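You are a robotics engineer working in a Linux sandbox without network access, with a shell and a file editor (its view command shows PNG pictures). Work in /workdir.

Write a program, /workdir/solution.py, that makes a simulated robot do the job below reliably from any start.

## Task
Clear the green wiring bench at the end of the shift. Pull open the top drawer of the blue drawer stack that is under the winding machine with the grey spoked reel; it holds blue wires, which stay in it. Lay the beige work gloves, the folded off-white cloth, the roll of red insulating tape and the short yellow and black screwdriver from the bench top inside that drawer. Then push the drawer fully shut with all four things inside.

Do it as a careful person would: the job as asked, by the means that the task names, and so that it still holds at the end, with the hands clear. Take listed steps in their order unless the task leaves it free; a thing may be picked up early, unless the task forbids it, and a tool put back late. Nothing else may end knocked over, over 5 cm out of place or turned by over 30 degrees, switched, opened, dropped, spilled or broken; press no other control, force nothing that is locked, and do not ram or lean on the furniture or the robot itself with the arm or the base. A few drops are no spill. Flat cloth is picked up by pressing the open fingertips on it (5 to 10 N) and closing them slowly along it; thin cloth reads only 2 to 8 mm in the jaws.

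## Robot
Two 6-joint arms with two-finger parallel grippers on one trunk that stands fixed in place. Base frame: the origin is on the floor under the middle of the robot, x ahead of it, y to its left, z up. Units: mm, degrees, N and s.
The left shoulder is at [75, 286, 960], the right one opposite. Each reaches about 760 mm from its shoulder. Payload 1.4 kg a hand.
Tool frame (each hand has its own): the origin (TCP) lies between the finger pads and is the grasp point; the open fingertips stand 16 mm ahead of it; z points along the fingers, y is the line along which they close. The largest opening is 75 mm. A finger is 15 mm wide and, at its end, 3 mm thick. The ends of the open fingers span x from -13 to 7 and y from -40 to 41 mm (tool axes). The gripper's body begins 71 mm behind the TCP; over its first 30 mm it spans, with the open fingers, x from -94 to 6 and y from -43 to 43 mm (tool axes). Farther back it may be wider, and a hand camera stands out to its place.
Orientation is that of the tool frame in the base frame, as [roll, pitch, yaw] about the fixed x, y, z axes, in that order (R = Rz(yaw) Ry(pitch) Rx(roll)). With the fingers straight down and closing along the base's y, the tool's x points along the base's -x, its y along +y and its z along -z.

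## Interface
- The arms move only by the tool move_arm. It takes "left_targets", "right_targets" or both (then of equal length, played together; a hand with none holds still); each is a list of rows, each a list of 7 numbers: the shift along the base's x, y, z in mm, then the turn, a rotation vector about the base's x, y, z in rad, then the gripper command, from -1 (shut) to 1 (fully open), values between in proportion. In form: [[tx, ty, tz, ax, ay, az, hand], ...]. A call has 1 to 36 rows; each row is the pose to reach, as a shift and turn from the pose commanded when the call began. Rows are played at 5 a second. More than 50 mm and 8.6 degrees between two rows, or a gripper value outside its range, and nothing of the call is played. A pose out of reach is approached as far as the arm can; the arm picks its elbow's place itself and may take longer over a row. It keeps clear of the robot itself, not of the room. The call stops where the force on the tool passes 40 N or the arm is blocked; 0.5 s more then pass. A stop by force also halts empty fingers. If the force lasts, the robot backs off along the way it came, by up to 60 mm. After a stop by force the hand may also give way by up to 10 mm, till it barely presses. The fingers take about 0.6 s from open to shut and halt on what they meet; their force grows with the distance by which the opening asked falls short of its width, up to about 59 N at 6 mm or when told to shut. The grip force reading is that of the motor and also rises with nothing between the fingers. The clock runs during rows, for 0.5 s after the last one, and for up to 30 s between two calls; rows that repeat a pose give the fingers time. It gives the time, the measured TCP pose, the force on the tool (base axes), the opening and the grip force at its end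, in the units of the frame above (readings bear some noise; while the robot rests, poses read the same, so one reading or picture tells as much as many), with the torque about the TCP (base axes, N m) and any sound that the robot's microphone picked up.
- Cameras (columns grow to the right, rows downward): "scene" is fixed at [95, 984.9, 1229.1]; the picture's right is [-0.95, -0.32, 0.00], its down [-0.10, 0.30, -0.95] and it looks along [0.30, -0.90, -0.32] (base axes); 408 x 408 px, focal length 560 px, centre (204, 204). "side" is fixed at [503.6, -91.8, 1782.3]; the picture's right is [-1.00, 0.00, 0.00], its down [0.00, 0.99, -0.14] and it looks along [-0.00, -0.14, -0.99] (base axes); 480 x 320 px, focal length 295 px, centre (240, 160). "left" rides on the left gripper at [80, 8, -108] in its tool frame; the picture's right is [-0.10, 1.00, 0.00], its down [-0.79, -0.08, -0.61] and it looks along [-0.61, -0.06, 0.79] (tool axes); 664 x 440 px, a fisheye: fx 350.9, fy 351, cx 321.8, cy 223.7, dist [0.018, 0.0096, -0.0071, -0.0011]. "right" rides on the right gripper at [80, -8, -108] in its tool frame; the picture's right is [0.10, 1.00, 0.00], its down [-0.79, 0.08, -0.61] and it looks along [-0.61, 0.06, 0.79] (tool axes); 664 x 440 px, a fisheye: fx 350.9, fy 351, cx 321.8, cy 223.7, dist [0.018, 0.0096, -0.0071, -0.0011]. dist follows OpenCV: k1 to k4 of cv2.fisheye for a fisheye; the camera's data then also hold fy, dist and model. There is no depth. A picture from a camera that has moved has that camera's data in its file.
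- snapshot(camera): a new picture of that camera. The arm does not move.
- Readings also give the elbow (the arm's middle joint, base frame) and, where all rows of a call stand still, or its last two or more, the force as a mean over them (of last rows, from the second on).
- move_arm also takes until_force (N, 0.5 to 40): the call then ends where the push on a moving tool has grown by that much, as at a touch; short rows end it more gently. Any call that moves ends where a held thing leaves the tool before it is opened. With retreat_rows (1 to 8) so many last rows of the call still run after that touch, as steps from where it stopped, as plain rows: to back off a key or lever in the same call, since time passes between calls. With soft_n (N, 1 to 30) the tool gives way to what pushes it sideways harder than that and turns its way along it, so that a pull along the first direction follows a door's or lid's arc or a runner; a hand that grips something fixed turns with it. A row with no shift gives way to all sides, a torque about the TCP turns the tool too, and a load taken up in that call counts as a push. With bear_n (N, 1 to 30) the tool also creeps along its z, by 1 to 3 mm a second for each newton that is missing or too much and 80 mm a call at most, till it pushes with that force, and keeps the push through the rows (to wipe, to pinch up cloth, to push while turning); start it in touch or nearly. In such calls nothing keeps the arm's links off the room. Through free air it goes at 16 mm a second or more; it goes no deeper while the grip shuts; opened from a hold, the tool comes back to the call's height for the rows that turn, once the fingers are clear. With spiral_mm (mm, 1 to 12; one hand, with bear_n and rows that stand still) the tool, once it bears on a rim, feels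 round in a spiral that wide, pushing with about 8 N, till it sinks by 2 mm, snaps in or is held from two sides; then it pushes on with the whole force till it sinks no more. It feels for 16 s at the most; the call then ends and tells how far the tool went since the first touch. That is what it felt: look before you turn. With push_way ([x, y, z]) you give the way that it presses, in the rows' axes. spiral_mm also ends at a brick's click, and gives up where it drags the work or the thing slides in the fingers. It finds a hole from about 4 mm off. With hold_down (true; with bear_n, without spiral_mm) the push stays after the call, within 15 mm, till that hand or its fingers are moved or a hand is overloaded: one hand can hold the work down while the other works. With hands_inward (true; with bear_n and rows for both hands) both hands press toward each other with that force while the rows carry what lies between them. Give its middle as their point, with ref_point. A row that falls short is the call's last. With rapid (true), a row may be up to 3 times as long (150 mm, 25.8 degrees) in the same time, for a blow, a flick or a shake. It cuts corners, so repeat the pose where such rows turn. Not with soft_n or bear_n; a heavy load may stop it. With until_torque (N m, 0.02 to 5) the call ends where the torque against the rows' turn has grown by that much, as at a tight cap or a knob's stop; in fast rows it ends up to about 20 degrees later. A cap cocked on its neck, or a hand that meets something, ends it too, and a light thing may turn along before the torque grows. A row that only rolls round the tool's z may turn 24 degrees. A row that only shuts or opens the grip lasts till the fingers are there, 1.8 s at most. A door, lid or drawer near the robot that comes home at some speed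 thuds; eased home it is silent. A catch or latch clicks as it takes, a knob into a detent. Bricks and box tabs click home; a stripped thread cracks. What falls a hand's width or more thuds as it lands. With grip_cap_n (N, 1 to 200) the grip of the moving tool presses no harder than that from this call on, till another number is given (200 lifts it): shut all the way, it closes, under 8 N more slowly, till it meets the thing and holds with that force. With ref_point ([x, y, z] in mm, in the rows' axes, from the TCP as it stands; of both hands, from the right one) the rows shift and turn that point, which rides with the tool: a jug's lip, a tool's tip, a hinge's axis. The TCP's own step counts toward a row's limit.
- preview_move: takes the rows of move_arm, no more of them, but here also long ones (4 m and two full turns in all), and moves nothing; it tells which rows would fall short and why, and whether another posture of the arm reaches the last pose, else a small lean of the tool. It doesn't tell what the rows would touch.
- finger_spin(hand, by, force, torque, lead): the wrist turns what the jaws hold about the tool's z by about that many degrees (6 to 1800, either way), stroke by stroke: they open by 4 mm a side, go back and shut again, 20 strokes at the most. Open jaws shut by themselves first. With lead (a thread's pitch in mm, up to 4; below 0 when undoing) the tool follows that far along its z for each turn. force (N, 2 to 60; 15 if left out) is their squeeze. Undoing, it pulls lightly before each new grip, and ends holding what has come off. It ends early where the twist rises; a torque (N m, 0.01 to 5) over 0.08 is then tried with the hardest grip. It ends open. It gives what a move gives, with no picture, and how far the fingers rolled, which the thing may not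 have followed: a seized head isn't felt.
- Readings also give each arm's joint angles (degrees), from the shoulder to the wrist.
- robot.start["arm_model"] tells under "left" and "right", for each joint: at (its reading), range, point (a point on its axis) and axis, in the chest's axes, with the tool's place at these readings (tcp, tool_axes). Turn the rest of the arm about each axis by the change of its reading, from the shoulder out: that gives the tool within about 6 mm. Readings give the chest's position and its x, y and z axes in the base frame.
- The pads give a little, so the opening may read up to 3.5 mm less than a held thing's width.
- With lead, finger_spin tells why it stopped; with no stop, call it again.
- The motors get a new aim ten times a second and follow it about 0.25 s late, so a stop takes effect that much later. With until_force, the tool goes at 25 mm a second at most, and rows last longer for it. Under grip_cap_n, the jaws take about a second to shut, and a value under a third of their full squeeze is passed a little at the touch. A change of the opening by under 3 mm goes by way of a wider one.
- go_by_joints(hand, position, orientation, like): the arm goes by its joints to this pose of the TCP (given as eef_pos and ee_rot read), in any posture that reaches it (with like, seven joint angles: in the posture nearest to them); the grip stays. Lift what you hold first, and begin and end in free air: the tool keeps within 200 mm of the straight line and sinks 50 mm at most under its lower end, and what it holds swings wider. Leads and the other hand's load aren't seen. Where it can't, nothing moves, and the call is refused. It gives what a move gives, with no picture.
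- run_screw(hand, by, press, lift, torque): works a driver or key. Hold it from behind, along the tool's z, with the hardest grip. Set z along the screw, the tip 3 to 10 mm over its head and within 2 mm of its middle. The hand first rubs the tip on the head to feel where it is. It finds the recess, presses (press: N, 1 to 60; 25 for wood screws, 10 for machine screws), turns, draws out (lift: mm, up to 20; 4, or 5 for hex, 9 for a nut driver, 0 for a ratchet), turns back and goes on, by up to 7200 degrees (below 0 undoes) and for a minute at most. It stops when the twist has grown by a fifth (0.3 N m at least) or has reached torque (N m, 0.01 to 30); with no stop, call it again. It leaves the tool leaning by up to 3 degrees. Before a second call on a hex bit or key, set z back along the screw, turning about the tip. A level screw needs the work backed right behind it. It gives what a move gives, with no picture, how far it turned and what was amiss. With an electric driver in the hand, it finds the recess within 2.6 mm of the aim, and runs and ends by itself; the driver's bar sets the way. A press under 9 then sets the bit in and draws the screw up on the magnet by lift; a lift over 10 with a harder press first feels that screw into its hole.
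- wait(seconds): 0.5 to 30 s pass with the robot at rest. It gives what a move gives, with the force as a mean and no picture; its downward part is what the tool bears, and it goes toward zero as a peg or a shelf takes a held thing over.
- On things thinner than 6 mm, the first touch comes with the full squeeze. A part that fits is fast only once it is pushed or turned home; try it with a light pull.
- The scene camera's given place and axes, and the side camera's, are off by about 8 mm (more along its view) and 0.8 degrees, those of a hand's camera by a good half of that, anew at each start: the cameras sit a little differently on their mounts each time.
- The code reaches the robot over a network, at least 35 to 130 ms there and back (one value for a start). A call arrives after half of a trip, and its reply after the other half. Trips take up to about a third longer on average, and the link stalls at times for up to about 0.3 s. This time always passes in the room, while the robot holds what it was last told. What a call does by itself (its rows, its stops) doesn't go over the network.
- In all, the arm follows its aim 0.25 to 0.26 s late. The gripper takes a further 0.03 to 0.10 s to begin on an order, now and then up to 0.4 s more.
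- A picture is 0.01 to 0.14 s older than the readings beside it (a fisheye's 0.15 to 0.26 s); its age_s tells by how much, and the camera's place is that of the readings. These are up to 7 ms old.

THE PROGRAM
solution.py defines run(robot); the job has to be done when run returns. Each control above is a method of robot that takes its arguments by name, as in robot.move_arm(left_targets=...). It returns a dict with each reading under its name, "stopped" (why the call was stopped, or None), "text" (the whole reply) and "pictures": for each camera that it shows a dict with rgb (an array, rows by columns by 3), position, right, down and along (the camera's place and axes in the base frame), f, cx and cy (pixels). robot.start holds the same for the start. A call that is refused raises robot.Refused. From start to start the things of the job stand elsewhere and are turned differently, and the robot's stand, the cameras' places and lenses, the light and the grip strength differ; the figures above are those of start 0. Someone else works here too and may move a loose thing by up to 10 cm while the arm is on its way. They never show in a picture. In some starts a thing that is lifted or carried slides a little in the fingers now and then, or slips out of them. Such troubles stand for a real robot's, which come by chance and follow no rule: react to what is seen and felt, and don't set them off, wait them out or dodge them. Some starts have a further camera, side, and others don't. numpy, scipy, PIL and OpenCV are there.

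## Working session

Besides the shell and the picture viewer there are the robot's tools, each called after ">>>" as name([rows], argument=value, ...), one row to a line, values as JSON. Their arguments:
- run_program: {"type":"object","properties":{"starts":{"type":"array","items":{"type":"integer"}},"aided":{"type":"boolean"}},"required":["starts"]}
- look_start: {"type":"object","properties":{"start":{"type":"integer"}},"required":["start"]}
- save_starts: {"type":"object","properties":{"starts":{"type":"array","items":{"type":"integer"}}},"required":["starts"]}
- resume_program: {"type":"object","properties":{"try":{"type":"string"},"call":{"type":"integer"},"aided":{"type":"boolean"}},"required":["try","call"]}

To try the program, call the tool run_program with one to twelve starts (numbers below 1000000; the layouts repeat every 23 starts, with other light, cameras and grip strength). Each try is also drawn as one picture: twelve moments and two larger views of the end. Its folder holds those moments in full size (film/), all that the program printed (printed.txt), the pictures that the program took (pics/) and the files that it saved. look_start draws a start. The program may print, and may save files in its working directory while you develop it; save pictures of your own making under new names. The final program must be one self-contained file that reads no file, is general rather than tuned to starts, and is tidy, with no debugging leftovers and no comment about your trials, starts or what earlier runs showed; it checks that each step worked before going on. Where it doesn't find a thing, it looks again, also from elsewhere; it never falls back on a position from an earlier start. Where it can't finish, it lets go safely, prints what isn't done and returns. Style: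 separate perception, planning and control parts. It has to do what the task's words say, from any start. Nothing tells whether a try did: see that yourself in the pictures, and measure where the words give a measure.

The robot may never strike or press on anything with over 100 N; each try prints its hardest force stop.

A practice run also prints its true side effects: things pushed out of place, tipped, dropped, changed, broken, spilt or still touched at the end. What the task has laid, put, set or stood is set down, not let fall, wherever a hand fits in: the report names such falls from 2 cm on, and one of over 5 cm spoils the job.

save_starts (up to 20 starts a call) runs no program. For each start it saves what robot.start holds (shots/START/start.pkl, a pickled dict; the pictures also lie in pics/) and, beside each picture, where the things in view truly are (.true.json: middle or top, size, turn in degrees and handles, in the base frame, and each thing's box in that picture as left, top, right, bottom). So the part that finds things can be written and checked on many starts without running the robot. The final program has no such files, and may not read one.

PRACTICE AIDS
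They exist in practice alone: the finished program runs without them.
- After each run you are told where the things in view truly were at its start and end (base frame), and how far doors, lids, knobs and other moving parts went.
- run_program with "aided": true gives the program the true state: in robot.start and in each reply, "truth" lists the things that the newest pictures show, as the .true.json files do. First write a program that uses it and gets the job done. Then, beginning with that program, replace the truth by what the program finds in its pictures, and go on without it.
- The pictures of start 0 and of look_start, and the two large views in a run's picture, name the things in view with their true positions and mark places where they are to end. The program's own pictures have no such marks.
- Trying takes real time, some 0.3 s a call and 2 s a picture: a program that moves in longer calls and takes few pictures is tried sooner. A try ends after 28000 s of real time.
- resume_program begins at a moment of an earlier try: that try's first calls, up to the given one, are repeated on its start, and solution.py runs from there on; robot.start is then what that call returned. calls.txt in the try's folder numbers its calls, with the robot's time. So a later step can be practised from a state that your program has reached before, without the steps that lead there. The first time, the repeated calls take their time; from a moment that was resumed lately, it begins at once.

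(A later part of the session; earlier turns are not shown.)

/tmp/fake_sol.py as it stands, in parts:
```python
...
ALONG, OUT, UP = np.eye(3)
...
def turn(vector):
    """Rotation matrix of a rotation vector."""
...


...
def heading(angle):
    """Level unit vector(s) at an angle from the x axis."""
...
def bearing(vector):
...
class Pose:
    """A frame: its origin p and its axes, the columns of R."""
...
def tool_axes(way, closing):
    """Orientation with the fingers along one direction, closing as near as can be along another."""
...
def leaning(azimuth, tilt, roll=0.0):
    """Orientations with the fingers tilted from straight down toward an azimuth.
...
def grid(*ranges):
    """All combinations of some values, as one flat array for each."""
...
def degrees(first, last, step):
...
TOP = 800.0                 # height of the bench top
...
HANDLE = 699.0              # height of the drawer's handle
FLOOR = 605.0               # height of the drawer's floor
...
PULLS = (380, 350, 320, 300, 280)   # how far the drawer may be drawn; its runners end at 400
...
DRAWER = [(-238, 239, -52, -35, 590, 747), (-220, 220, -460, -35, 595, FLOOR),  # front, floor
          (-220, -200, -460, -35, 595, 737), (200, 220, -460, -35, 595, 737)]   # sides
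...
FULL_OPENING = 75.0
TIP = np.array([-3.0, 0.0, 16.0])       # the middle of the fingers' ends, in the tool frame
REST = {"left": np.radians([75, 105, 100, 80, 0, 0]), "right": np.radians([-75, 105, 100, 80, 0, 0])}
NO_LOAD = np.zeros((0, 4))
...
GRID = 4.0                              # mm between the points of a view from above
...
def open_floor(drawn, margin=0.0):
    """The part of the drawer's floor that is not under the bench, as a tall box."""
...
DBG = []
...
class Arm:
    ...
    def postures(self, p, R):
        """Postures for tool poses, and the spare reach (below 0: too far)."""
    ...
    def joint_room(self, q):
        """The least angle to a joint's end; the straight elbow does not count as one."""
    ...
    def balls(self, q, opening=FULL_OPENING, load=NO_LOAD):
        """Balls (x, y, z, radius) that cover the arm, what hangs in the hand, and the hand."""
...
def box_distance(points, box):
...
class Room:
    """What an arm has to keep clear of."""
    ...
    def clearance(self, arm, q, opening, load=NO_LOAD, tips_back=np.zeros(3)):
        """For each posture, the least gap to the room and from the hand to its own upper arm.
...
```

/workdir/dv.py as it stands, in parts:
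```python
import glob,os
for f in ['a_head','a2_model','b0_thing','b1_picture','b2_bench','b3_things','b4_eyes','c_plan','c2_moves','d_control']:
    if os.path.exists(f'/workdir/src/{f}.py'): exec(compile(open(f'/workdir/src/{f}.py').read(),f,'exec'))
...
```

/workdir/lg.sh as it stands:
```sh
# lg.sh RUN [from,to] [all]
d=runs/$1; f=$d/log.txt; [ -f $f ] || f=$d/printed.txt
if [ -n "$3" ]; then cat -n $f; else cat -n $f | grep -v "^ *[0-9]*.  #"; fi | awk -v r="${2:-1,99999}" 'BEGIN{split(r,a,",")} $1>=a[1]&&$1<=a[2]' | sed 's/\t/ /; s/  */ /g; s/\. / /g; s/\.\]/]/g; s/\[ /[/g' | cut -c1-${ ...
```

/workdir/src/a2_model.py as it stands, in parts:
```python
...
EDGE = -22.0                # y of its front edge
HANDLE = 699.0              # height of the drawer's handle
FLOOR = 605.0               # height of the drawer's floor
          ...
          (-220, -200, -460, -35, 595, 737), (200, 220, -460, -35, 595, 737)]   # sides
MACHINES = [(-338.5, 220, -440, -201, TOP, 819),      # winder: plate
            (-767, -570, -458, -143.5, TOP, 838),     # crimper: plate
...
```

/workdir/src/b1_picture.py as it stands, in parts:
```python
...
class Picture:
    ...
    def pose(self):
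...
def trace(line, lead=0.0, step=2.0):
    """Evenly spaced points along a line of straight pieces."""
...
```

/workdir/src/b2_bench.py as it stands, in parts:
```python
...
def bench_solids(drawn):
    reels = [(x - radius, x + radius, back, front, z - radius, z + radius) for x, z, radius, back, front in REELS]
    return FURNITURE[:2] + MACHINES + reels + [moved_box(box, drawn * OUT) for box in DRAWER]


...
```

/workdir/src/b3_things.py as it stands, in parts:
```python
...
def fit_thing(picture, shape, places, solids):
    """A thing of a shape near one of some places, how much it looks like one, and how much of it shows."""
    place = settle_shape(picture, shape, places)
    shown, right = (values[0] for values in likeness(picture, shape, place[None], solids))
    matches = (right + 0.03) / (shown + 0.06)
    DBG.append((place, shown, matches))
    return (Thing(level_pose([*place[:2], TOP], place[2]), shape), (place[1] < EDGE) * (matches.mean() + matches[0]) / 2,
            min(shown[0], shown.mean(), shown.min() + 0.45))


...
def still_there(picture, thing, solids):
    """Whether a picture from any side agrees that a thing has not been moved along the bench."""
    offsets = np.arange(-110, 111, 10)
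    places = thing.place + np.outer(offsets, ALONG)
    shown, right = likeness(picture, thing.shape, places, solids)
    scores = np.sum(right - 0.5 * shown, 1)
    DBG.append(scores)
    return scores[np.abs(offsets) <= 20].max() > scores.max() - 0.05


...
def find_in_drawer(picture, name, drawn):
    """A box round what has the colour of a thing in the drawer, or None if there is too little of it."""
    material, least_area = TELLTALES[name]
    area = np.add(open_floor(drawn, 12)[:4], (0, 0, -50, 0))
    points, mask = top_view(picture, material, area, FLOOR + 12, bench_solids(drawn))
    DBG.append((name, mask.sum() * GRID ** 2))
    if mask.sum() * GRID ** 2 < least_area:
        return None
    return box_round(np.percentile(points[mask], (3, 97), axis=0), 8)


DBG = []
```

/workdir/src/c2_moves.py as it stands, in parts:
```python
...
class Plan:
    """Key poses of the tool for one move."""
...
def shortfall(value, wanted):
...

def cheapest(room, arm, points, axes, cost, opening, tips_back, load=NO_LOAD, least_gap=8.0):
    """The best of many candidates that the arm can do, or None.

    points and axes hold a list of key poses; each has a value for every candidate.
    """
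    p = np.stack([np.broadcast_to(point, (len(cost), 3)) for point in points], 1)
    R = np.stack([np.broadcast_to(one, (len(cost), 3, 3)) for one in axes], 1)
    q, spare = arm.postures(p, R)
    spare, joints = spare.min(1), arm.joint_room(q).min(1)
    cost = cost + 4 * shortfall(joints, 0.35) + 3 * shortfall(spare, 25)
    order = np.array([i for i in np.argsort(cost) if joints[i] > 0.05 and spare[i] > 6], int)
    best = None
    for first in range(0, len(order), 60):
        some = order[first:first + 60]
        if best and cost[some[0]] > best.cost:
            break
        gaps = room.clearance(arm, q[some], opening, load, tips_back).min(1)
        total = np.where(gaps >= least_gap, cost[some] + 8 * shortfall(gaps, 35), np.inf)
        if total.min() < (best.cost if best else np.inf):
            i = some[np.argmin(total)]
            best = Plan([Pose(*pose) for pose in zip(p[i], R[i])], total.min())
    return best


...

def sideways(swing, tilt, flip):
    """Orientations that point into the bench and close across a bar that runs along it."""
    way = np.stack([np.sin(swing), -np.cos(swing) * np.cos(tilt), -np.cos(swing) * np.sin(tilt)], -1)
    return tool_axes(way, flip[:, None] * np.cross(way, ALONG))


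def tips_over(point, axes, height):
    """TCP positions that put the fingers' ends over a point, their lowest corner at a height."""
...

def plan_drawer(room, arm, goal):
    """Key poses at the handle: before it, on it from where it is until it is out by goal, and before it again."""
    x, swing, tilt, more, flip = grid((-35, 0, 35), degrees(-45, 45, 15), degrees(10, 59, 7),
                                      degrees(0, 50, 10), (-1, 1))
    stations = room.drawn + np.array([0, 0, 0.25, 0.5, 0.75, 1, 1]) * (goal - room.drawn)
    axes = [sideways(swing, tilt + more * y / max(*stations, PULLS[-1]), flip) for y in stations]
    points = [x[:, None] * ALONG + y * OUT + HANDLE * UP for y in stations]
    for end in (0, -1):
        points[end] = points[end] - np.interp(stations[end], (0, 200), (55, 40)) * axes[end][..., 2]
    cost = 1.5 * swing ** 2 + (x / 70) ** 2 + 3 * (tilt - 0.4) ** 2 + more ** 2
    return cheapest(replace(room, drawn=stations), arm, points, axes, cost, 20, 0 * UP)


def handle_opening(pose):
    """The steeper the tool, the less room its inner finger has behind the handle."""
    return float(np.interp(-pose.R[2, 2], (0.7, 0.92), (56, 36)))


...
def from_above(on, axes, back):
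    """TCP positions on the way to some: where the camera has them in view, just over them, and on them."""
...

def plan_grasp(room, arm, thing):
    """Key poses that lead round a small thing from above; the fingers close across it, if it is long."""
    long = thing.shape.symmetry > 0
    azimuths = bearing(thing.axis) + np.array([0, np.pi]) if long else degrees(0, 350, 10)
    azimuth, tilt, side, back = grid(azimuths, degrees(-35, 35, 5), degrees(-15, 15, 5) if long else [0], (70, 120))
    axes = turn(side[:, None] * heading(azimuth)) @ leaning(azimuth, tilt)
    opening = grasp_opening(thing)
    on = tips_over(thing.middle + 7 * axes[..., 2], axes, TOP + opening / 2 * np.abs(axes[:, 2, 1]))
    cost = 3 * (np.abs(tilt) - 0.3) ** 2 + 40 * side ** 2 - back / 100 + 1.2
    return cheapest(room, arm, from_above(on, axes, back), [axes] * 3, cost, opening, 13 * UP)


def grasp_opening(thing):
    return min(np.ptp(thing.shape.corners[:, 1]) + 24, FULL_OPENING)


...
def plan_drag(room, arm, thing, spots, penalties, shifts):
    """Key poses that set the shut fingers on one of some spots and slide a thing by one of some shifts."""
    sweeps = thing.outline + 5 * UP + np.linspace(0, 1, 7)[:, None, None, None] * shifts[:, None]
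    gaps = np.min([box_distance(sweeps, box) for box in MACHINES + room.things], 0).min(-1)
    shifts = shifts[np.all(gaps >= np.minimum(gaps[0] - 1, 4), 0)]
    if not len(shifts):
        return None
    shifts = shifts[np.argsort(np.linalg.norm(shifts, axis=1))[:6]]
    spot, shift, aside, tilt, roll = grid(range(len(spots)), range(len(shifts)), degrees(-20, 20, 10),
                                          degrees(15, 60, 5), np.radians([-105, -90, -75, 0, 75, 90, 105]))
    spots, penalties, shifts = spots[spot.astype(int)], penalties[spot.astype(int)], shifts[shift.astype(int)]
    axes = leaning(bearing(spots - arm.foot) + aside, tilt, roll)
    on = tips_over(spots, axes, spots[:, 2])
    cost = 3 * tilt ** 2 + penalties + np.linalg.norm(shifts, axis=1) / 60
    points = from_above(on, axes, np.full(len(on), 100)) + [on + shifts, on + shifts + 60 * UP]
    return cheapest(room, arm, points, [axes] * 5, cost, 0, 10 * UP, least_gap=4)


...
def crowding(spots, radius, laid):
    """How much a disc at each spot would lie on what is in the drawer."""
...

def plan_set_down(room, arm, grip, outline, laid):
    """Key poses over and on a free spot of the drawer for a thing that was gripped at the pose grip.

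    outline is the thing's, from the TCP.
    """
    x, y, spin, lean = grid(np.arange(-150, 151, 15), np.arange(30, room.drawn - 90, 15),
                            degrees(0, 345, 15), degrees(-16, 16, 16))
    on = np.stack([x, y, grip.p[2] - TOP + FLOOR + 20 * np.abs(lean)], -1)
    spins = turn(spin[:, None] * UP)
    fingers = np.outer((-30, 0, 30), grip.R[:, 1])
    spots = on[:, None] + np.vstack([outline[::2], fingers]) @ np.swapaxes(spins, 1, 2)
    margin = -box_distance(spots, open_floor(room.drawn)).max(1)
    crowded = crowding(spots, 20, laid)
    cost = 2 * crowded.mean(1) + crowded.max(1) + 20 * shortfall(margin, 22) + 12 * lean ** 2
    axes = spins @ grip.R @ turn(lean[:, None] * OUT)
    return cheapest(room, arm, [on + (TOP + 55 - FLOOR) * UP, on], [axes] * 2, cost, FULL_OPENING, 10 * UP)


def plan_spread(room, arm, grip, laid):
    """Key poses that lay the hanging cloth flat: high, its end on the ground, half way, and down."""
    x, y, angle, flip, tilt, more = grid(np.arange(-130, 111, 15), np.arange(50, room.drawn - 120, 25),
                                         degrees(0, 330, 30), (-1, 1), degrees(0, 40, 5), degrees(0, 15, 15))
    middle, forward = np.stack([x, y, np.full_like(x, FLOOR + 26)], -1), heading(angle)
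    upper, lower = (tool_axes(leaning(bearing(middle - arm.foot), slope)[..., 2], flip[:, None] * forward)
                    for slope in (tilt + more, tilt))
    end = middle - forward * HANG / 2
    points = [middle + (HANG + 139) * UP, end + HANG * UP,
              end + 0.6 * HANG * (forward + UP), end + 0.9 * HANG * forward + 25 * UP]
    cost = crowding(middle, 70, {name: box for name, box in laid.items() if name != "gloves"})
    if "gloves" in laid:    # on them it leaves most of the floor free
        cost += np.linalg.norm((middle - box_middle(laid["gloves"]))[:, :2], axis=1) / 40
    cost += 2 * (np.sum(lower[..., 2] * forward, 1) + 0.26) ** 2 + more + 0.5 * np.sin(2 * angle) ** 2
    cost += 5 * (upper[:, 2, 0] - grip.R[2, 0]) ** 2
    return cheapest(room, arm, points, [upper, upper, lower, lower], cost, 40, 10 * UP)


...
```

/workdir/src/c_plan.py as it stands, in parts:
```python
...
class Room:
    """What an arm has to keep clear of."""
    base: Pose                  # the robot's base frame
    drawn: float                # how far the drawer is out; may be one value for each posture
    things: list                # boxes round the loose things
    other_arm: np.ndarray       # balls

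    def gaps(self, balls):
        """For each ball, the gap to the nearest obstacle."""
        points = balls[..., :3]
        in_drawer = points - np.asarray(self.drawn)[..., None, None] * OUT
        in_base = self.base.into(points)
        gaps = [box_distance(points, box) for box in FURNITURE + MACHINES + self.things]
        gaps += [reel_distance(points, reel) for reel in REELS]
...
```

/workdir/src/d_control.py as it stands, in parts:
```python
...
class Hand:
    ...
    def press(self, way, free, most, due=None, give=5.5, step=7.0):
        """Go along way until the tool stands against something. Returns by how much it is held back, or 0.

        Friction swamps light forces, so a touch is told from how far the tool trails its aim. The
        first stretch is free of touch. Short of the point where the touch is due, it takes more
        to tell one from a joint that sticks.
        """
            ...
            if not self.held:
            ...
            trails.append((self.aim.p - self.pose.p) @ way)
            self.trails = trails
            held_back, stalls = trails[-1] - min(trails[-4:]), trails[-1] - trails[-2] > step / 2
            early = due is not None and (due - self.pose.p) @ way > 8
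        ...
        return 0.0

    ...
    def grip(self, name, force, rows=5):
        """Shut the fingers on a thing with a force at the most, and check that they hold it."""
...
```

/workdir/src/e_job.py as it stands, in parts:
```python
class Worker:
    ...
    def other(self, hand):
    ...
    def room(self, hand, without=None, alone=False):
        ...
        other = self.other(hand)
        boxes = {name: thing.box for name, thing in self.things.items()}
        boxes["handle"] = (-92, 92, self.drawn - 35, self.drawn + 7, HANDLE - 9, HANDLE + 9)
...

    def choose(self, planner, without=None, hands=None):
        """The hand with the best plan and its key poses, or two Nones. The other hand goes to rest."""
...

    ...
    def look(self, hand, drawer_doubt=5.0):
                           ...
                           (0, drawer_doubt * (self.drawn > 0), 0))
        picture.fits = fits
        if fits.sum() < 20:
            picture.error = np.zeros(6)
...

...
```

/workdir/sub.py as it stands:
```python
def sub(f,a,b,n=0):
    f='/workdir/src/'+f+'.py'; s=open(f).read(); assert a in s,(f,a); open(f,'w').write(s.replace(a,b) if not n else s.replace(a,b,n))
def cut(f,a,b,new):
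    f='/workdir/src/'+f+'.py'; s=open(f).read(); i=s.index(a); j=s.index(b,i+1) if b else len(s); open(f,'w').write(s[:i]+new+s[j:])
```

```bash
cd /workdir && for s in 6 30 23; do n=$(grep -n shut_drawer runs/013_start$s/log.txt | head -1 | cut -d: -f1); echo "=== $s"; sh lg.sh 013_start$s $n,$((n+48)) all 190; done
```

```text
=== 6
 235 -- shut_drawer #175
 236 plan_drawer 0.3 [0 50 721] [-17 13 64 -24 -25 -78]
 237 plan_drawer 3.2 [-74 28 726] [34 26 81 -23 -21 -42]
 238 #176 316s r n27 d=[-577.2 -34.6 70.6] p=[-726.9 26 999.8] F=[-1.2 -3.3 2 ] o=74.5 g=0 
 239 #177 320s l n18 d=[-7.1 -352 -279.4] p=[-1.5 407.1 724.4] F=[-1.3 -1.2 0.3] o=75.0 g=0 
 240 #178 322s l n2 d=[0 0 0] p=[-2 407 724.1] F=[-0.9 0.3 1.9] o=56.0 g=0 
 241 look 24 #179 l at [0 415 727] fits [139 254] d [-0.3 -6.2 -1.4] [2.1 7.9 3 ] sum [-0.3 -6.2 -1.4] [2.1 7.9 3 ] drawn 376.7 377.8
 242 #180 323s l n2 d=[-0.1 -5 -5.7] p=[-1.1 400.9 716.7] F=[-1.3 0.9 -0.9] o=56.0 g=0 
 243 #181 324s l n1 d=[-1 1.2 1.7] p=[-1.8 402.2 716.7] F=[0.6 -1.4 -1.8] o=56.0 g=0 
 244 look 25 #182 l at [-0 410 719] fits [151 229] d [-0.2 0 -0.1] [-0.6 0.5 -1.1] sum [-0.5 -6.1 -1.4] [1.5 8.3 1.9] drawn 377.7 377.8
 245 #183 326s l n5 d=[0.3 -32.7 -19.6] p=[-5.1 370.8 701.2] F=[0.1 0.5 3 ] o=56.0 g=0 
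 246 #184 327s l n1 d=[3.6 -1.3 -4.1] p=[0.1 368.7 696.6] F=[1.5 1.6 0.6] o=56.0 g=0 
 247 #185 328s l n1 d=[-1.6 0.7 0.5] p=[-1.1 368.6 696.3] F=[-0.9 0.4 -1 ] o=56.0 g=0 
 248 #186 332s l n5 d=[0 0 0] p=[-1.4 369.3 695.2] F=[-0 0.5 -0.2] o=11.6 g=32 
 249 grip handle 11.6
 250 #187 338s l n26 d=[0 -337.7 0 ] p=[1.2 38.8 691.3] F=[-4.6 12.6 7.4] o=11.4 g=31 
 251 #188 339s l n3 d=[0 -16 0] p=[1.4 22.8 691.6] F=[-1.9 9.8 4.5] o=11.4 g=32 
 252 #189 340s l n2 d=[-0 -4 0] p=[1.4 19 692 ] F=[-1 7.9 3.8] o=11.4 g=31 
 253 #190 341s l n2 d=[-0 -4 0] p=[1.4 15.4 691.7] F=[-2.7 11.6 4.3] o=11.4 g=32 
 254 #191 342s l n2 d=[-0 -4 0] p=[1.6 10.9 691.4] F=[-5.3 17.5 8.1] o=11.4 g=32 
 255 #192 343s l n2 d=[-0 -4 0] p=[1.6 7.2 691.8] F=[-3.3 11 4.4] o=11.4 g=31 
 256 #193 344s l n2 d=[-0 -4 0] p=[1.4 3.1 691.9] F=[-2.4 11.6 5.9] o=11.4 g=32 
 257 #194 345s l n2 d=[-0 -4 0] p=[1.7 -1.5 691.7] F=[-4.6 14.9 7 ] o=11.4 g=32 
 258 #195 346s l n2 d=[-0 -4 0] p=[1.8 -6.2 691.8] F=[-2 12 5.4] o=11.4 g=31 
 259 #196 348s l n2 d=[-0 -4 0] p=[1.9 -9.5 691.8] F=[-2.2 10.3 5.6] o=11.4 g=31 
 260 ! #197 349s l n2 d=[-0 -4 0] p=[2.2 -11.9 691.6] F=[-1.7 12.2 5.7] o=11.4 g=31 heard:thud
 261 #198 350s l n2 d=[-0 -4 0] p=[1.6 -11.4 687.7] F=[1.1 9.4 4.4] o=11.3 g=30 
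 262 ! #199 351s l n2 d=[-0 -4 0] p=[-0.7 -7.1 682.4] F=[0.4 -0.7 1.1] o=11.3 g=30 stopped in row 2 (left hand): the force on the tool passed its limit at 40 N (the readings
 263 the left arm was stopped: stopped in row 2 (left hand): the force on the tool passed its limit at 40 N (the readings are from after the stop); the commanded pose is now the measured one
 264 #200 352s l n3 d=[0 0 0] p=[0.1 -7.6 680.7] F=[0.3 0.7 -0.3] o=36.3 g=0 
 265 #201 354s l n5 d=[4.9 39.6 18.4] p=[2.8 31.3 699.5] F=[0.3 -1.3 -2.4] o=36.3 g=0 
 266 -- shut_drawer #201
 267 plan_drawer 0.1 [0 53 715] [-26 12 76 -46 -18 96]
 268 plan_drawer 0.7 [-62 44 718] [42 12 60 -15 -50 -51]
 269 #202 361s l n31 d=[-2.8 22.4 15.6] p=[2.6 56.7 705.4] F=[0.7 -3.1 -3.3] o=36.3 g=0 
 270 #203 362s l n2 d=[0 0 0] p=[2.4 57.2 706.5] F=[1.6 -2.9 -4.7] o=56.3 g=0 
 271 look 26 #204 l at [2 65 723] fits [537 239] d [-2.5 -4.6 -0.2] [-0.9 7.4 16.3] sum [-2.5 -4.6 -0.2] [-0.9 7.4 16.3] drawn 1.6 2.5
 272 #205 364s l n1 d=[-1.5 -10.5 -7.8] p=[4.1 42.9 709.3] F=[-0.6 1.8 1.1] o=56.3 g=0 
 273 #206 365s l n1 d=[-3.2 3.7 -10.6] p=[2.2 43.6 706.2] F=[-0.4 2.6 3.9] o=56.3 g=0 
 274 look 27 #207 l at [2 51 723] fits [448 206] d [-0.1 0 0.1] [0.8 -0.2 0.8] sum [-2.5 -4.6 -0.1] [-0.1 7.2 17.1] drawn 1.7 2.5
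 275 #208 368s l n7 d=[-2.1 -49.2 -24.3] p=[-2.8 -3.9 679.7] F=[-2.1 6.6 4.9] o=56.3 g=0 
 276 #209 369s l n1 d=[2.9 -1.7 2.2] p=[-0.8 -5.6 681.1] F=[-1.3 5.2 3.6] o=56.3 g=0 
 277 #210 373s l n5 d=[0 0 0] p=[-0.4 -7 682.1] F=[-0.9 3.5 3.2] o=11.4 g=25 
 278 grip handle 11.4
 279 #211 374s l n1 d=[0 0 0] p=[-0.2 -7.1 682.4] F=[-0.6 3 4 ] o=11.4 g=32 
 280 ! #212 375s l n3 d=[0 -16 0] p=[0.3 -13.5 681.5] F=[-0.9 -2.7 -1.7] o=11.1 g=30 stopped in row 3 (left hand): the force on the tool passed its limit at 42 N (the readings
 281 the left arm was stopped: stopped in row 3 (left hand): the force on the tool passed its limit at 42 N (the readings are from after the stop); the commanded pose is now the measured one
 282 #213 376s l n3 d=[0 0 0] p=[0.5 -11.2 679 ] F=[1.1 -3.8 -3.6] o=36.1 g=0 
 283 #214 378s l n5 d=[0.2 45.6 9.9] p=[-3.5 38.5 679 ] F=[1.3 -6.7 -7.2] o=36.1 g=0 
=== 30
 227 -- shut_drawer #168
 228 plan_drawer 0.6 [14 46 726] [-16 19 69 -11 -39 -71]
 229 plan_drawer 4.7 [-4 33 719] [43 18 77 -32 -36 -51]
 230 #169 292s r n20 d=[-584.7 -25.8 67 ] p=[-672.9 -16.6 1002.9] F=[1.4 -1.3 0.8] o=74.6 g=0 
 231 #170 296s l n16 d=[-53.1 -324.6 -270.5] p=[9.4 389.8 729.8] F=[1.7 1.7 3.4] o=74.6 g=0 
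 232 #171 297s l n2 d=[0 0 0] p=[8.2 390.3 729.3] F=[0.9 0.3 1.3] o=51.6 g=0 
 233 look 23 #172 l at [9 380 736] fits [266 230] d [-2.7 -0.6 -1.6] [1.2 -10.2 7.1] sum [-2.7 -0.6 -1.6] [1.2 -10.2 7.1] drawn 364.1 374.4
 234 #173 298s l n1 d=[0.9 8.3 -7.3] p=[5.8 395.8 723 ] F=[0.3 -0.3 1.1] o=51.6 g=0 
 235 #174 299s l n1 d=[3.4 2.7 -1 ] p=[8.8 397.9 721.2] F=[-1.6 -1.6 0.8] o=51.6 g=0 
 236 look 24 #175 l at [9 387 729] fits [261 221] d [-0.1 -0.1 -0.2] [-1 -1.1 0.6] sum [-2.7 -0.6 -1.8] [0.2 -11.3 7.6] drawn 363.8 374.4
 237 #176 301s l n5 d=[-9 -22.8 -29.8] p=[0.7 375.8 694.7] F=[-1.6 1.4 1.2] o=51.6 g=0 
 238 #177 302s l n1 d=[-0.9 -0.7 -3.3] p=[0.5 375 691.8] F=[-0.6 1.5 3.6] o=51.6 g=0 
 239 #178 305s l n5 d=[0 0 0] p=[2 373.5 690.9] F=[0.1 0.5 1.5] o=11.3 g=33 
 240 grip handle 11.3
 241 #179 311s l n25 d=[0 -323.8 0 ] p=[-1.5 58.8 693.6] F=[-0.5 9.4 5.5] o=11.2 g=32 
 242 #180 312s l n3 d=[-0 -16 0] p=[-1.5 41.7 693.9] F=[-1.3 9.3 6.2] o=11.2 g=32 
 243 #181 313s l n2 d=[-0 -4 0] p=[-1.5 38.5 694.3] F=[-1.8 9 5.9] o=11.2 g=32 
 244 #182 314s l n2 d=[-0 -4 0] p=[-1.9 34.1 694.2] F=[-3.4 11.5 7.3] o=11.2 g=32 
 245 #183 315s l n2 d=[-0 -4 0] p=[-1.8 30.6 694.1] F=[-2.4 11.6 8.1] o=11.2 g=32 
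 246 #184 316s l n2 d=[-0 -4 0] p=[-1.7 26.4 694.5] F=[-1.4 10.3 5.9] o=11.2 g=32 
 247 #185 317s l n2 d=[-0 -4 0] p=[-1.8 22.6 694.6] F=[-2.2 8.6 6.9] o=11.2 g=32 
 248 #186 318s l n2 d=[-0 -4 0] p=[-1.9 18.2 694.4] F=[-4.3 14.1 7.9] o=11.2 g=32 
 249 #187 319s l n2 d=[-0 -4 0] p=[-2.1 14.1 694.4] F=[-2.1 10.6 5.8] o=11.2 g=32 
 250 #188 320s l n2 d=[-0 -4 0] p=[-2.1 10 694.7] F=[-2.1 10.6 6.6] o=11.2 g=31 
 251 #189 321s l n2 d=[-0 -4 0] p=[-2.3 6.2 694.7] F=[-2 9.6 6.1] o=11.2 g=32 
 252 #190 322s l n2 d=[-0 -4 0] p=[-2.2 1.8 694.8] F=[-2.1 10.5 5.8] o=11.2 g=31 
 253 #191 323s l n2 d=[-0 -4 0] p=[-2.3 -1.4 694.8] F=[-1.5 11.4 6.1] o=11.2 g=32 
 254 #192 324s l n2 d=[-0 -4 0] p=[-2.5 -5.6 694.9] F=[-1.6 9.9 5.4] o=11.2 g=31 
 255 #193 325s l n2 d=[-0 -4 0] p=[-2.3 -9.5 695.1] F=[-2.5 10.7 5.9] o=11.2 g=32 
 256 ! #194 326s l n2 d=[-0 -4 0] p=[-2.9 -11.2 695 ] F=[-3.2 15.1 8.8] o=11.2 g=32 heard:thud
 257 press [6.8 7 6.5 7.3 7.1 7.2 9.5] 0.0 [-2.7 -22.5 702.6]
 258 #195 326s l n1 d=[0 0 0] p=[-2.9 -11.2 695 ] F=[-3.1 14.5 7.8] o=11.2 g=32 
 259 #196 328s l n3 d=[0 0 0] p=[0.4 -10.2 687.4] F=[-3.3 13.4 6.8] o=55.6 g=0 
 260 #197 329s l n4 d=[15 48 28.9] p=[13.3 29.5 710.5] F=[2.9 -7.3 -6.1] o=55.9 g=0 
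 261 look 25 #198 l at [15 36 712] fits [547 200] d [1.6 -0.2 -0.7] [1.1 17.4 -6.4] sum [-1.1 -0.8 -2.5] [1.3 6.1 1.2] drawn -0.2 -0.0
 262 the drawer is not fully shut
 263 #199 332s l n3 d=[0 0 0] p=[12.1 29.9 709.2] F=[-0.2 -0.1 -0.1] o=69.9 g=0 
 264 -- shut_drawer #199
 265 plan_drawer 0.1 [0 53 715] [-20 14 85 -52 -24 -82]
 266 plan_drawer 0.4 [-28 44 718] [47 15 68 -16 -54 -46]
 267 #200 334s l n6 d=[-12.1 22.5 5.9] p=[4.7 51.6 719.1] F=[3.2 -4 -2.6] o=69.9 g=0 
 268 #201 336s l n2 d=[0 0 0] p=[4.7 51.4 720.4] F=[1 -1.4 -1.6] o=56.2 g=0 
 269 look 26 #202 l at [6 58 720] fits [386 214] d [-0 -2.2 -2.1] [1.3 6.6 -0.8] sum [-0 -2.2 -2.1] [1.3 6.6 -0.8] drawn -0.2 -0.0
 270 #203 337s l n1 d=[-6 -5.7 -4.5] p=[-1.4 45.2 720.1] F=[-0.6 0.8 -0.8] o=56.2 g=0 
 271 #204 338s l n1 d=[0.1 0.5 -4.2] p=[-1 44.6 719.4] F=[-1.6 5 6.7] o=56.2 g=0 
 272 look 27 #205 l at [0 51 719] fits [405 205] d [0.1 -0.1 -0.1] [-0.2 -0.4 0.2] sum [0.1 -2.2 -2.2] [1.1 6.3 -0.5] drawn -0.2 -0.0
 273 #206 340s l n7 d=[-0.1 -51.1 -19.9] p=[-0.6 -7.2 702.1] F=[-2 4.1 4.1] o=56.2 g=0 
 274 #207 341s l n1 d=[-0.5 0.7 -2.6] p=[-0.6 -7.6 699.2] F=[-0.8 4.5 3.7] o=56.2 g=0 
 275 #208 345s l n5 d=[0 0 0] p=[-0.4 -8.1 699.7] F=[-0.4 2.6 2.6] o=11.4 g=32 
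=== 23
 242 -- shut_drawer #183
 243 plan_drawer 0.3 [14 49 721] [-11 11 60 -14 -45 -71]
 244 plan_drawer 5.5 [-74 36 715] [44 16 81 -43 -40 -58]
 245 #184 311s r n29 d=[-561.8 -83 69 ] p=[-722.1 -17.7 1001.9] F=[0.4 0.1 1.4] o=75.0 g=0 
 246 #185 314s l n16 d=[0.9 -313 -285.7] p=[8.9 401.2 713.9] F=[1.3 2.4 0.9] o=75.0 g=0 
 247 #186 316s l n2 d=[0 0 0] p=[9.2 401.2 713.5] F=[-0 0.5 2.1] o=56.0 g=0 
 248 look 24 #187 l at [9 401 714] fits [210 218] d [0.3 -0.2 0.5] [0.2 -0.6 0.8] sum [0.3 -0.2 0.5] [0.2 -0.6 0.8] drawn 375.5 376.8
 249 #188 317s l n1 d=[1 10.2 0.4] p=[7.8 410.2 714.8] F=[-3.2 -2.5 4.4] o=56.0 g=0 
 250 #189 318s l n1 d=[2.4 1.2 -0.9] p=[11.4 412 714.2] F=[-1.6 -0.9 2.6] o=56.0 g=0 
 251 look 25 #190 l at [10 411 714] fits [231 239] d [-0 -0.1 -0.6] [-1.4 0.1 -0.6] sum [0.2 -0.3 -0.1] [-1.2 -0.5 0.1] drawn 376.4 376.8
 252 #191 320s l n5 d=[-10.2 -35.1 -15.3] p=[4.9 376.8 699 ] F=[1.5 2.1 2.2] o=56.0 g=0 
 253 #192 321s l n1 d=[-3.7 0.1 -0.1] p=[1.7 377.1 699.2] F=[-0.4 0.4 2.3] o=56.0 g=0 
 254 #193 324s l n5 d=[0 0 0] p=[1.1 377.6 697.4] F=[0.4 0.8 1.9] o=11.5 g=27 
 255 grip handle 11.5
 256 #194 330s l n26 d=[0 -336.4 0 ] p=[2.7 51.2 693.4] F=[-2.2 10.2 4.4] o=11.8 g=27 
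 257 #195 331s l n3 d=[-0 -16 0] p=[2.7 35 693.4] F=[-2 9.3 4.2] o=11.8 g=27 
 258 #196 332s l n2 d=[-0 -4 0] p=[2.5 31.4 693.4] F=[-2 9.7 3.6] o=11.8 g=27 
 259 #197 333s l n2 d=[-0 -4 0] p=[2.6 27.1 693.3] F=[-1.3 11.7 5.3] o=11.8 g=28 
 260 #198 334s l n2 d=[-0 -4 0] p=[2.5 22.9 693.3] F=[-4.9 14.4 6.6] o=11.8 g=28 
 261 #199 335s l n2 d=[-0 -4 0] p=[2.7 20 693.5] F=[-2 11.2 4.4] o=11.8 g=28 
 262 #200 336s l n2 d=[-0 -4 0] p=[2.6 15.3 693.3] F=[-3.9 12.7 5.8] o=11.8 g=28 
 263 #201 337s l n2 d=[-0 -4 0] p=[2.9 11.1 693.5] F=[-2.2 11.2 4.3] o=11.8 g=27 
 264 #202 338s l n2 d=[-0 -4 0] p=[2.7 8.4 693.5] F=[-2 11 4.6] o=11.8 g=28 
 265 #203 339s l n2 d=[-0 -4 0] p=[2.8 4.1 693.6] F=[-2.1 10.8 4.2] o=11.8 g=28 
 266 ! #204 340s l n2 d=[-0 -4 0] p=[2.9 -0.9 693.6] F=[-1.9 11.6 4.8] o=11.8 g=28 heard:thud
 267 #205 341s l n2 d=[-0 -4 0] p=[3 -2.6 693.3] F=[-4.1 16.7 6.6] o=11.8 g=28 
 268 #206 342s l n2 d=[-0 -4 0] p=[3.1 -2.9 693.1] F=[-5.3 19.4 8.2] o=11.8 g=27 
 269 #207 343s l n2 d=[-0 -4 0] p=[3.1 -3.4 693.2] F=[-3.7 20.3 7.7] o=11.8 g=27 
 270 press [10.6 11.9 11.6 10.6 12.9 16.6 20.1] 9.5 [1.9 -3.9 693.3]
 271 #208 343s l n1 d=[-0 4.8 0 ] p=[3.2 -3.1 694.2] F=[10 -5.7 -0.5] o=11.8 g=28 
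 272 ! #209 345s l n3 d=[0 0 0] p=[4.1 -2.1 693.9] F=[1 -0.8 -0.5] o=56.2 g=0 left hand out of reach, approached as far as the arm can:row 1 (row 1: the arm is stretched; short by 0.0 mm and
 273 #210 346s l n4 d=[18.3 50.7 21.4] p=[13.8 34.3 710.6] F=[2.4 -3.9 -2.8] o=56.2 g=0 
 274 look 26 #211 l at [9 34 715] fits [503 194] d [-0.5 1 1 ] [-3.7 -0.1 4.3] sum [-0.3 0.7 0.9] [-4.9 -0.6 4.5] drawn -0.9 0.0
 275 #212 354s l n30 d=[-8.5 681.6 282.8] p=[13.2 714.8 1004.6] F=[3 0.7 2.6] o=56.2 g=0 
 276 The bench is cleared and the drawer is shut.
 277 clock 353.7 calls 212
```

```bash
cd /workdir && cp -r src src_013 && cat > e1.py <<'EOF'
from sub import *
# ---- debug hooks out
sub('b3_things','    DBG.append((place, shown, matches))\n','')
sub('b3_things','    DBG.append(scores)\n','')
sub('b3_things','    DBG.append((name, mask.sum() * GRID ** 2))\n','')
sub('b3_things','DBG = []\n','')
sub('d_control','            self.trails = trails\n','')
sub('d_control','trails[-1] - trails[-2] > step / 2','trails[-1] - trails[-2] > 0.7 * step')
sub('e_job','        picture.fits = fits\n','')
# ---- room
sub('c_plan','''    things: list                # boxes round the loose things
''','''    drawer: list                # boxes round its parts when it is shut
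    things: list                # boxes round the loose things
''')
sub('c_plan','for box in DRAWER]','for box in self.drawer]')
sub('a2_model','MACHINES = [','ROUND_HANDLE = (-92, 92, -35, 7, HANDLE - 9, HANDLE + 9)\nMACHINES = [')
sub('a2_model','HANDLE = 699.0 ','FRONT = -35.0               # y of the shut drawer\'s front\nHANDLE = 699.0 ')
cut('e_job','        boxes = {name: thing.box','    def choose','''        return Room(self.base, self.drawn, DRAWER + [ROUND_HANDLE] * (without != "handle"),
                    [thing.box for name, thing in self.things.items() if name != without],
                    other.arm.balls(REST[other.side] if alone else other.posture))

''')
# ---- cheapest
cut('c2_moves','def cheapest','def sideways','''def cheapest(room, arm, points, axes, cost, opening, tips_back, load=NO_LOAD, least_gap=8.0, least_spare=20.0):
    """The best of many candidates that the arm can do, or None.

    points and axes hold a list of key poses; each has a value for every candidate.
    An arm that is nearly stretched moves roughly, so some of its reach is kept spare.
    """
    p = np.stack([np.broadcast_to(point, (len(cost), 3)) for point in points], 1)
    R = np.stack([np.broadcast_to(one, (len(cost), 3, 3)) for one in axes], 1)
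    q, spare = arm.postures(p, R)
    spare, joints = spare.min(1) - least_spare, arm.joint_room(q).min(1)
    cost = cost + 4 * shortfall(joints, 0.35) + 3 * shortfall(spare, 30)
    order = np.array([i for i in np.argsort(cost) if joints[i] > 0.05 and spare[i] > 0], int)
    keys = np.arange(len(points))
    blend = np.maximum(1 - np.abs(np.arange(0, keys[-1] + 0.1, 0.25)[:, None] - keys), 0)
    room = replace(room, drawn=blend @ np.broadcast_to(room.drawn, keys.shape))
    best = None
    for first in range(0, len(order), 60):
        some = order[first:first + 60]
        if best and cost[some[0]] > best.cost:
            break
        on_the_way = arm.postures(blend @ p[some], tool_axes(blend @ R[some, ..., 2], blend @ R[some, ..., 1]))[0]
        gaps = room.clearance(arm, on_the_way, opening, load, tips_back).min(1)
        total = np.where(gaps >= least_gap, cost[some] + 8 * shortfall(gaps, 35), np.inf)
        if total.min() < (best.cost if best else np.inf):
            i = some[np.argmin(total)]
            best = Plan([Pose(*pose) for pose in zip(p[i], R[i])], total.min())
    return best


def feasible(room, arm, pose, opening):
    """Whether the fingers can be set down at a pose."""
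    return bool(cheapest(room, arm, [pose.p], [pose.R], np.zeros(1), opening, 13 * UP, least_gap=2, least_spare=8))


''')
sub('c2_moves','def plan_drawer(','def plan_pull(')
sub('c2_moves','''def handle_opening''','''def plan_push(room, arm):
    """Key poses for the shut fingers beside the handle: before the drawer's front, on it, half way, and home."""
    x, swing, tilt, more, flip = grid((-180, -140, 140, 180), degrees(-30, 30, 15), degrees(10, 45, 7),
                                      degrees(0, 50, 10), (-1, 1))
    stations = room.drawn * np.array([1, 1, 0.5, 0])
    axes = [sideways(swing, tilt + more * y / PULLS[0], flip) for y in stations]
    points = [x[:, None] * ALONG + (FRONT + y) * OUT + (HANDLE + 10) * UP - R @ TIP
              for y, R in zip(stations + [55, 0, 0, 0], axes)]
    cost = 3 * swing ** 2 + np.abs(x) / 200 + 3 * (tilt - 0.4) ** 2 + more ** 2
    return cheapest(replace(room, drawn=stations), arm, points, axes, cost, 0, 25 * OUT, least_spare=45)


def handle_opening''')
cut('c2_moves','def plan_grasp','def grasp_opening','''def plan_grasp(room, arm, thing, tilt):
    """Key poses that lead round a small thing from above; the fingers close across it, if it is long."""
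    long = thing.shape.symmetry > 0
    azimuths = bearing(thing.axis) + np.array([0, np.pi]) if long else degrees(0, 350, 10)
    azimuth, side, back = grid(azimuths, degrees(-15, 15, 5) if long else [0], (70, 120))
    axes = turn(side[:, None] * heading(azimuth)) @ leaning(azimuth, tilt)
    opening = grasp_opening(thing)
    on = tips_over(thing.middle + 7 * axes[..., 2], axes, TOP + opening / 2 * np.abs(axes[:, 2, 1]))
    cost = 3 * (np.abs(tilt) - 0.3) ** 2 + 40 * side ** 2 - back / 100 + 1.2
    return cheapest(room, arm, from_above(on, axes, back), [axes] * 3, cost, opening, 13 * UP)


''')
sub('c2_moves','degrees(15, 60, 5), np.radians([-105','degrees(15, 65, 5), np.radians([-105')
sub('c2_moves','cost, 0, 10 * UP, least_gap=4)','cost, 0, 10 * UP, least_gap=4, least_spare=14)')
cut('c2_moves','def plan_set_down','def plan_spread','''def plan_set_down(room, arm, thing, grip, laid):
    """Key poses over and on a free spot of the drawer for a thing that was gripped at the pose grip."""
    x, y, spin, lean = grid(np.arange(-150, 151, 20), np.arange(30, room.drawn - 90, 15),
                            degrees(0, 345, 15), degrees(-16, 16, 16))
    on = np.stack([x, y, grip.p[2] - TOP + FLOOR + 20 * np.abs(lean)], -1)
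    spins = turn(spin[:, None] * UP)
    axes = spins @ grip.R @ turn(lean[:, None] * OUT)
    fits = arm.postures(on, axes)[1] > 0
    on, spins, axes, lean = on[fits], spins[fits], axes[fits], lean[fits]
    outline = np.vstack([trace(thing.outline - thing.middle, step=25), np.outer((-30, 0, 30), grip.R[:, 1])])
    spots = on[:, None] + outline @ np.swapaxes(spins, 1, 2)
    margin = -box_distance(spots, open_floor(room.drawn)).max(1)
    crowded = crowding(spots, 20, laid)
    cost = 2 * crowded.mean(1) + crowded.max(1) + 20 * shortfall(margin, 22) + 12 * lean ** 2
    return cheapest(room, arm, [on + (TOP + 55 - FLOOR) * UP, on], [axes] * 2, cost, FULL_OPENING, 10 * UP,
                    least_gap=14)


def plan_transfer(room, arm, thing, laid):
    """The key poses of a grasp and of a setting down that go well together."""
    grasps = [plan_grasp(room, arm, thing, tilt) for tilt in degrees(-35, 35, 7)]
    best = None
    for grasp in sorted(filter(None, grasps), key=lambda plan: plan.cost):
        if best and grasp.cost + 1.5 > best.cost:
            break
        set_down = plan_set_down(room, arm, thing, grasp.poses[-1], laid)
        if set_down and (not best or grasp.cost + set_down.cost < best.cost):
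            best = Plan(grasp.poses + set_down.poses, grasp.cost + set_down.cost)
    return best


''')
EOF
python e1.py && grep -n "def trace" -A8 src/b1_picture.py | head -12
```

```text
130:def trace(line, lead=0.0, step=2.0):
131-    """Evenly spaced points along a line of straight pieces."""
132-    lengths = np.r_[0, np.cumsum(np.linalg.norm(np.diff(line, axis=0), axis=1))]
133-    marks = np.arange(0.3, lengths[-1] - 0.2, step) + lead
134-    return np.stack([np.interp(marks, lengths, column) for column in line.T], -1)
135-
136-
137-def hidden(points, eye, boxes):
138-    """Whether one of some boxes stands between the eye and each point."""
```

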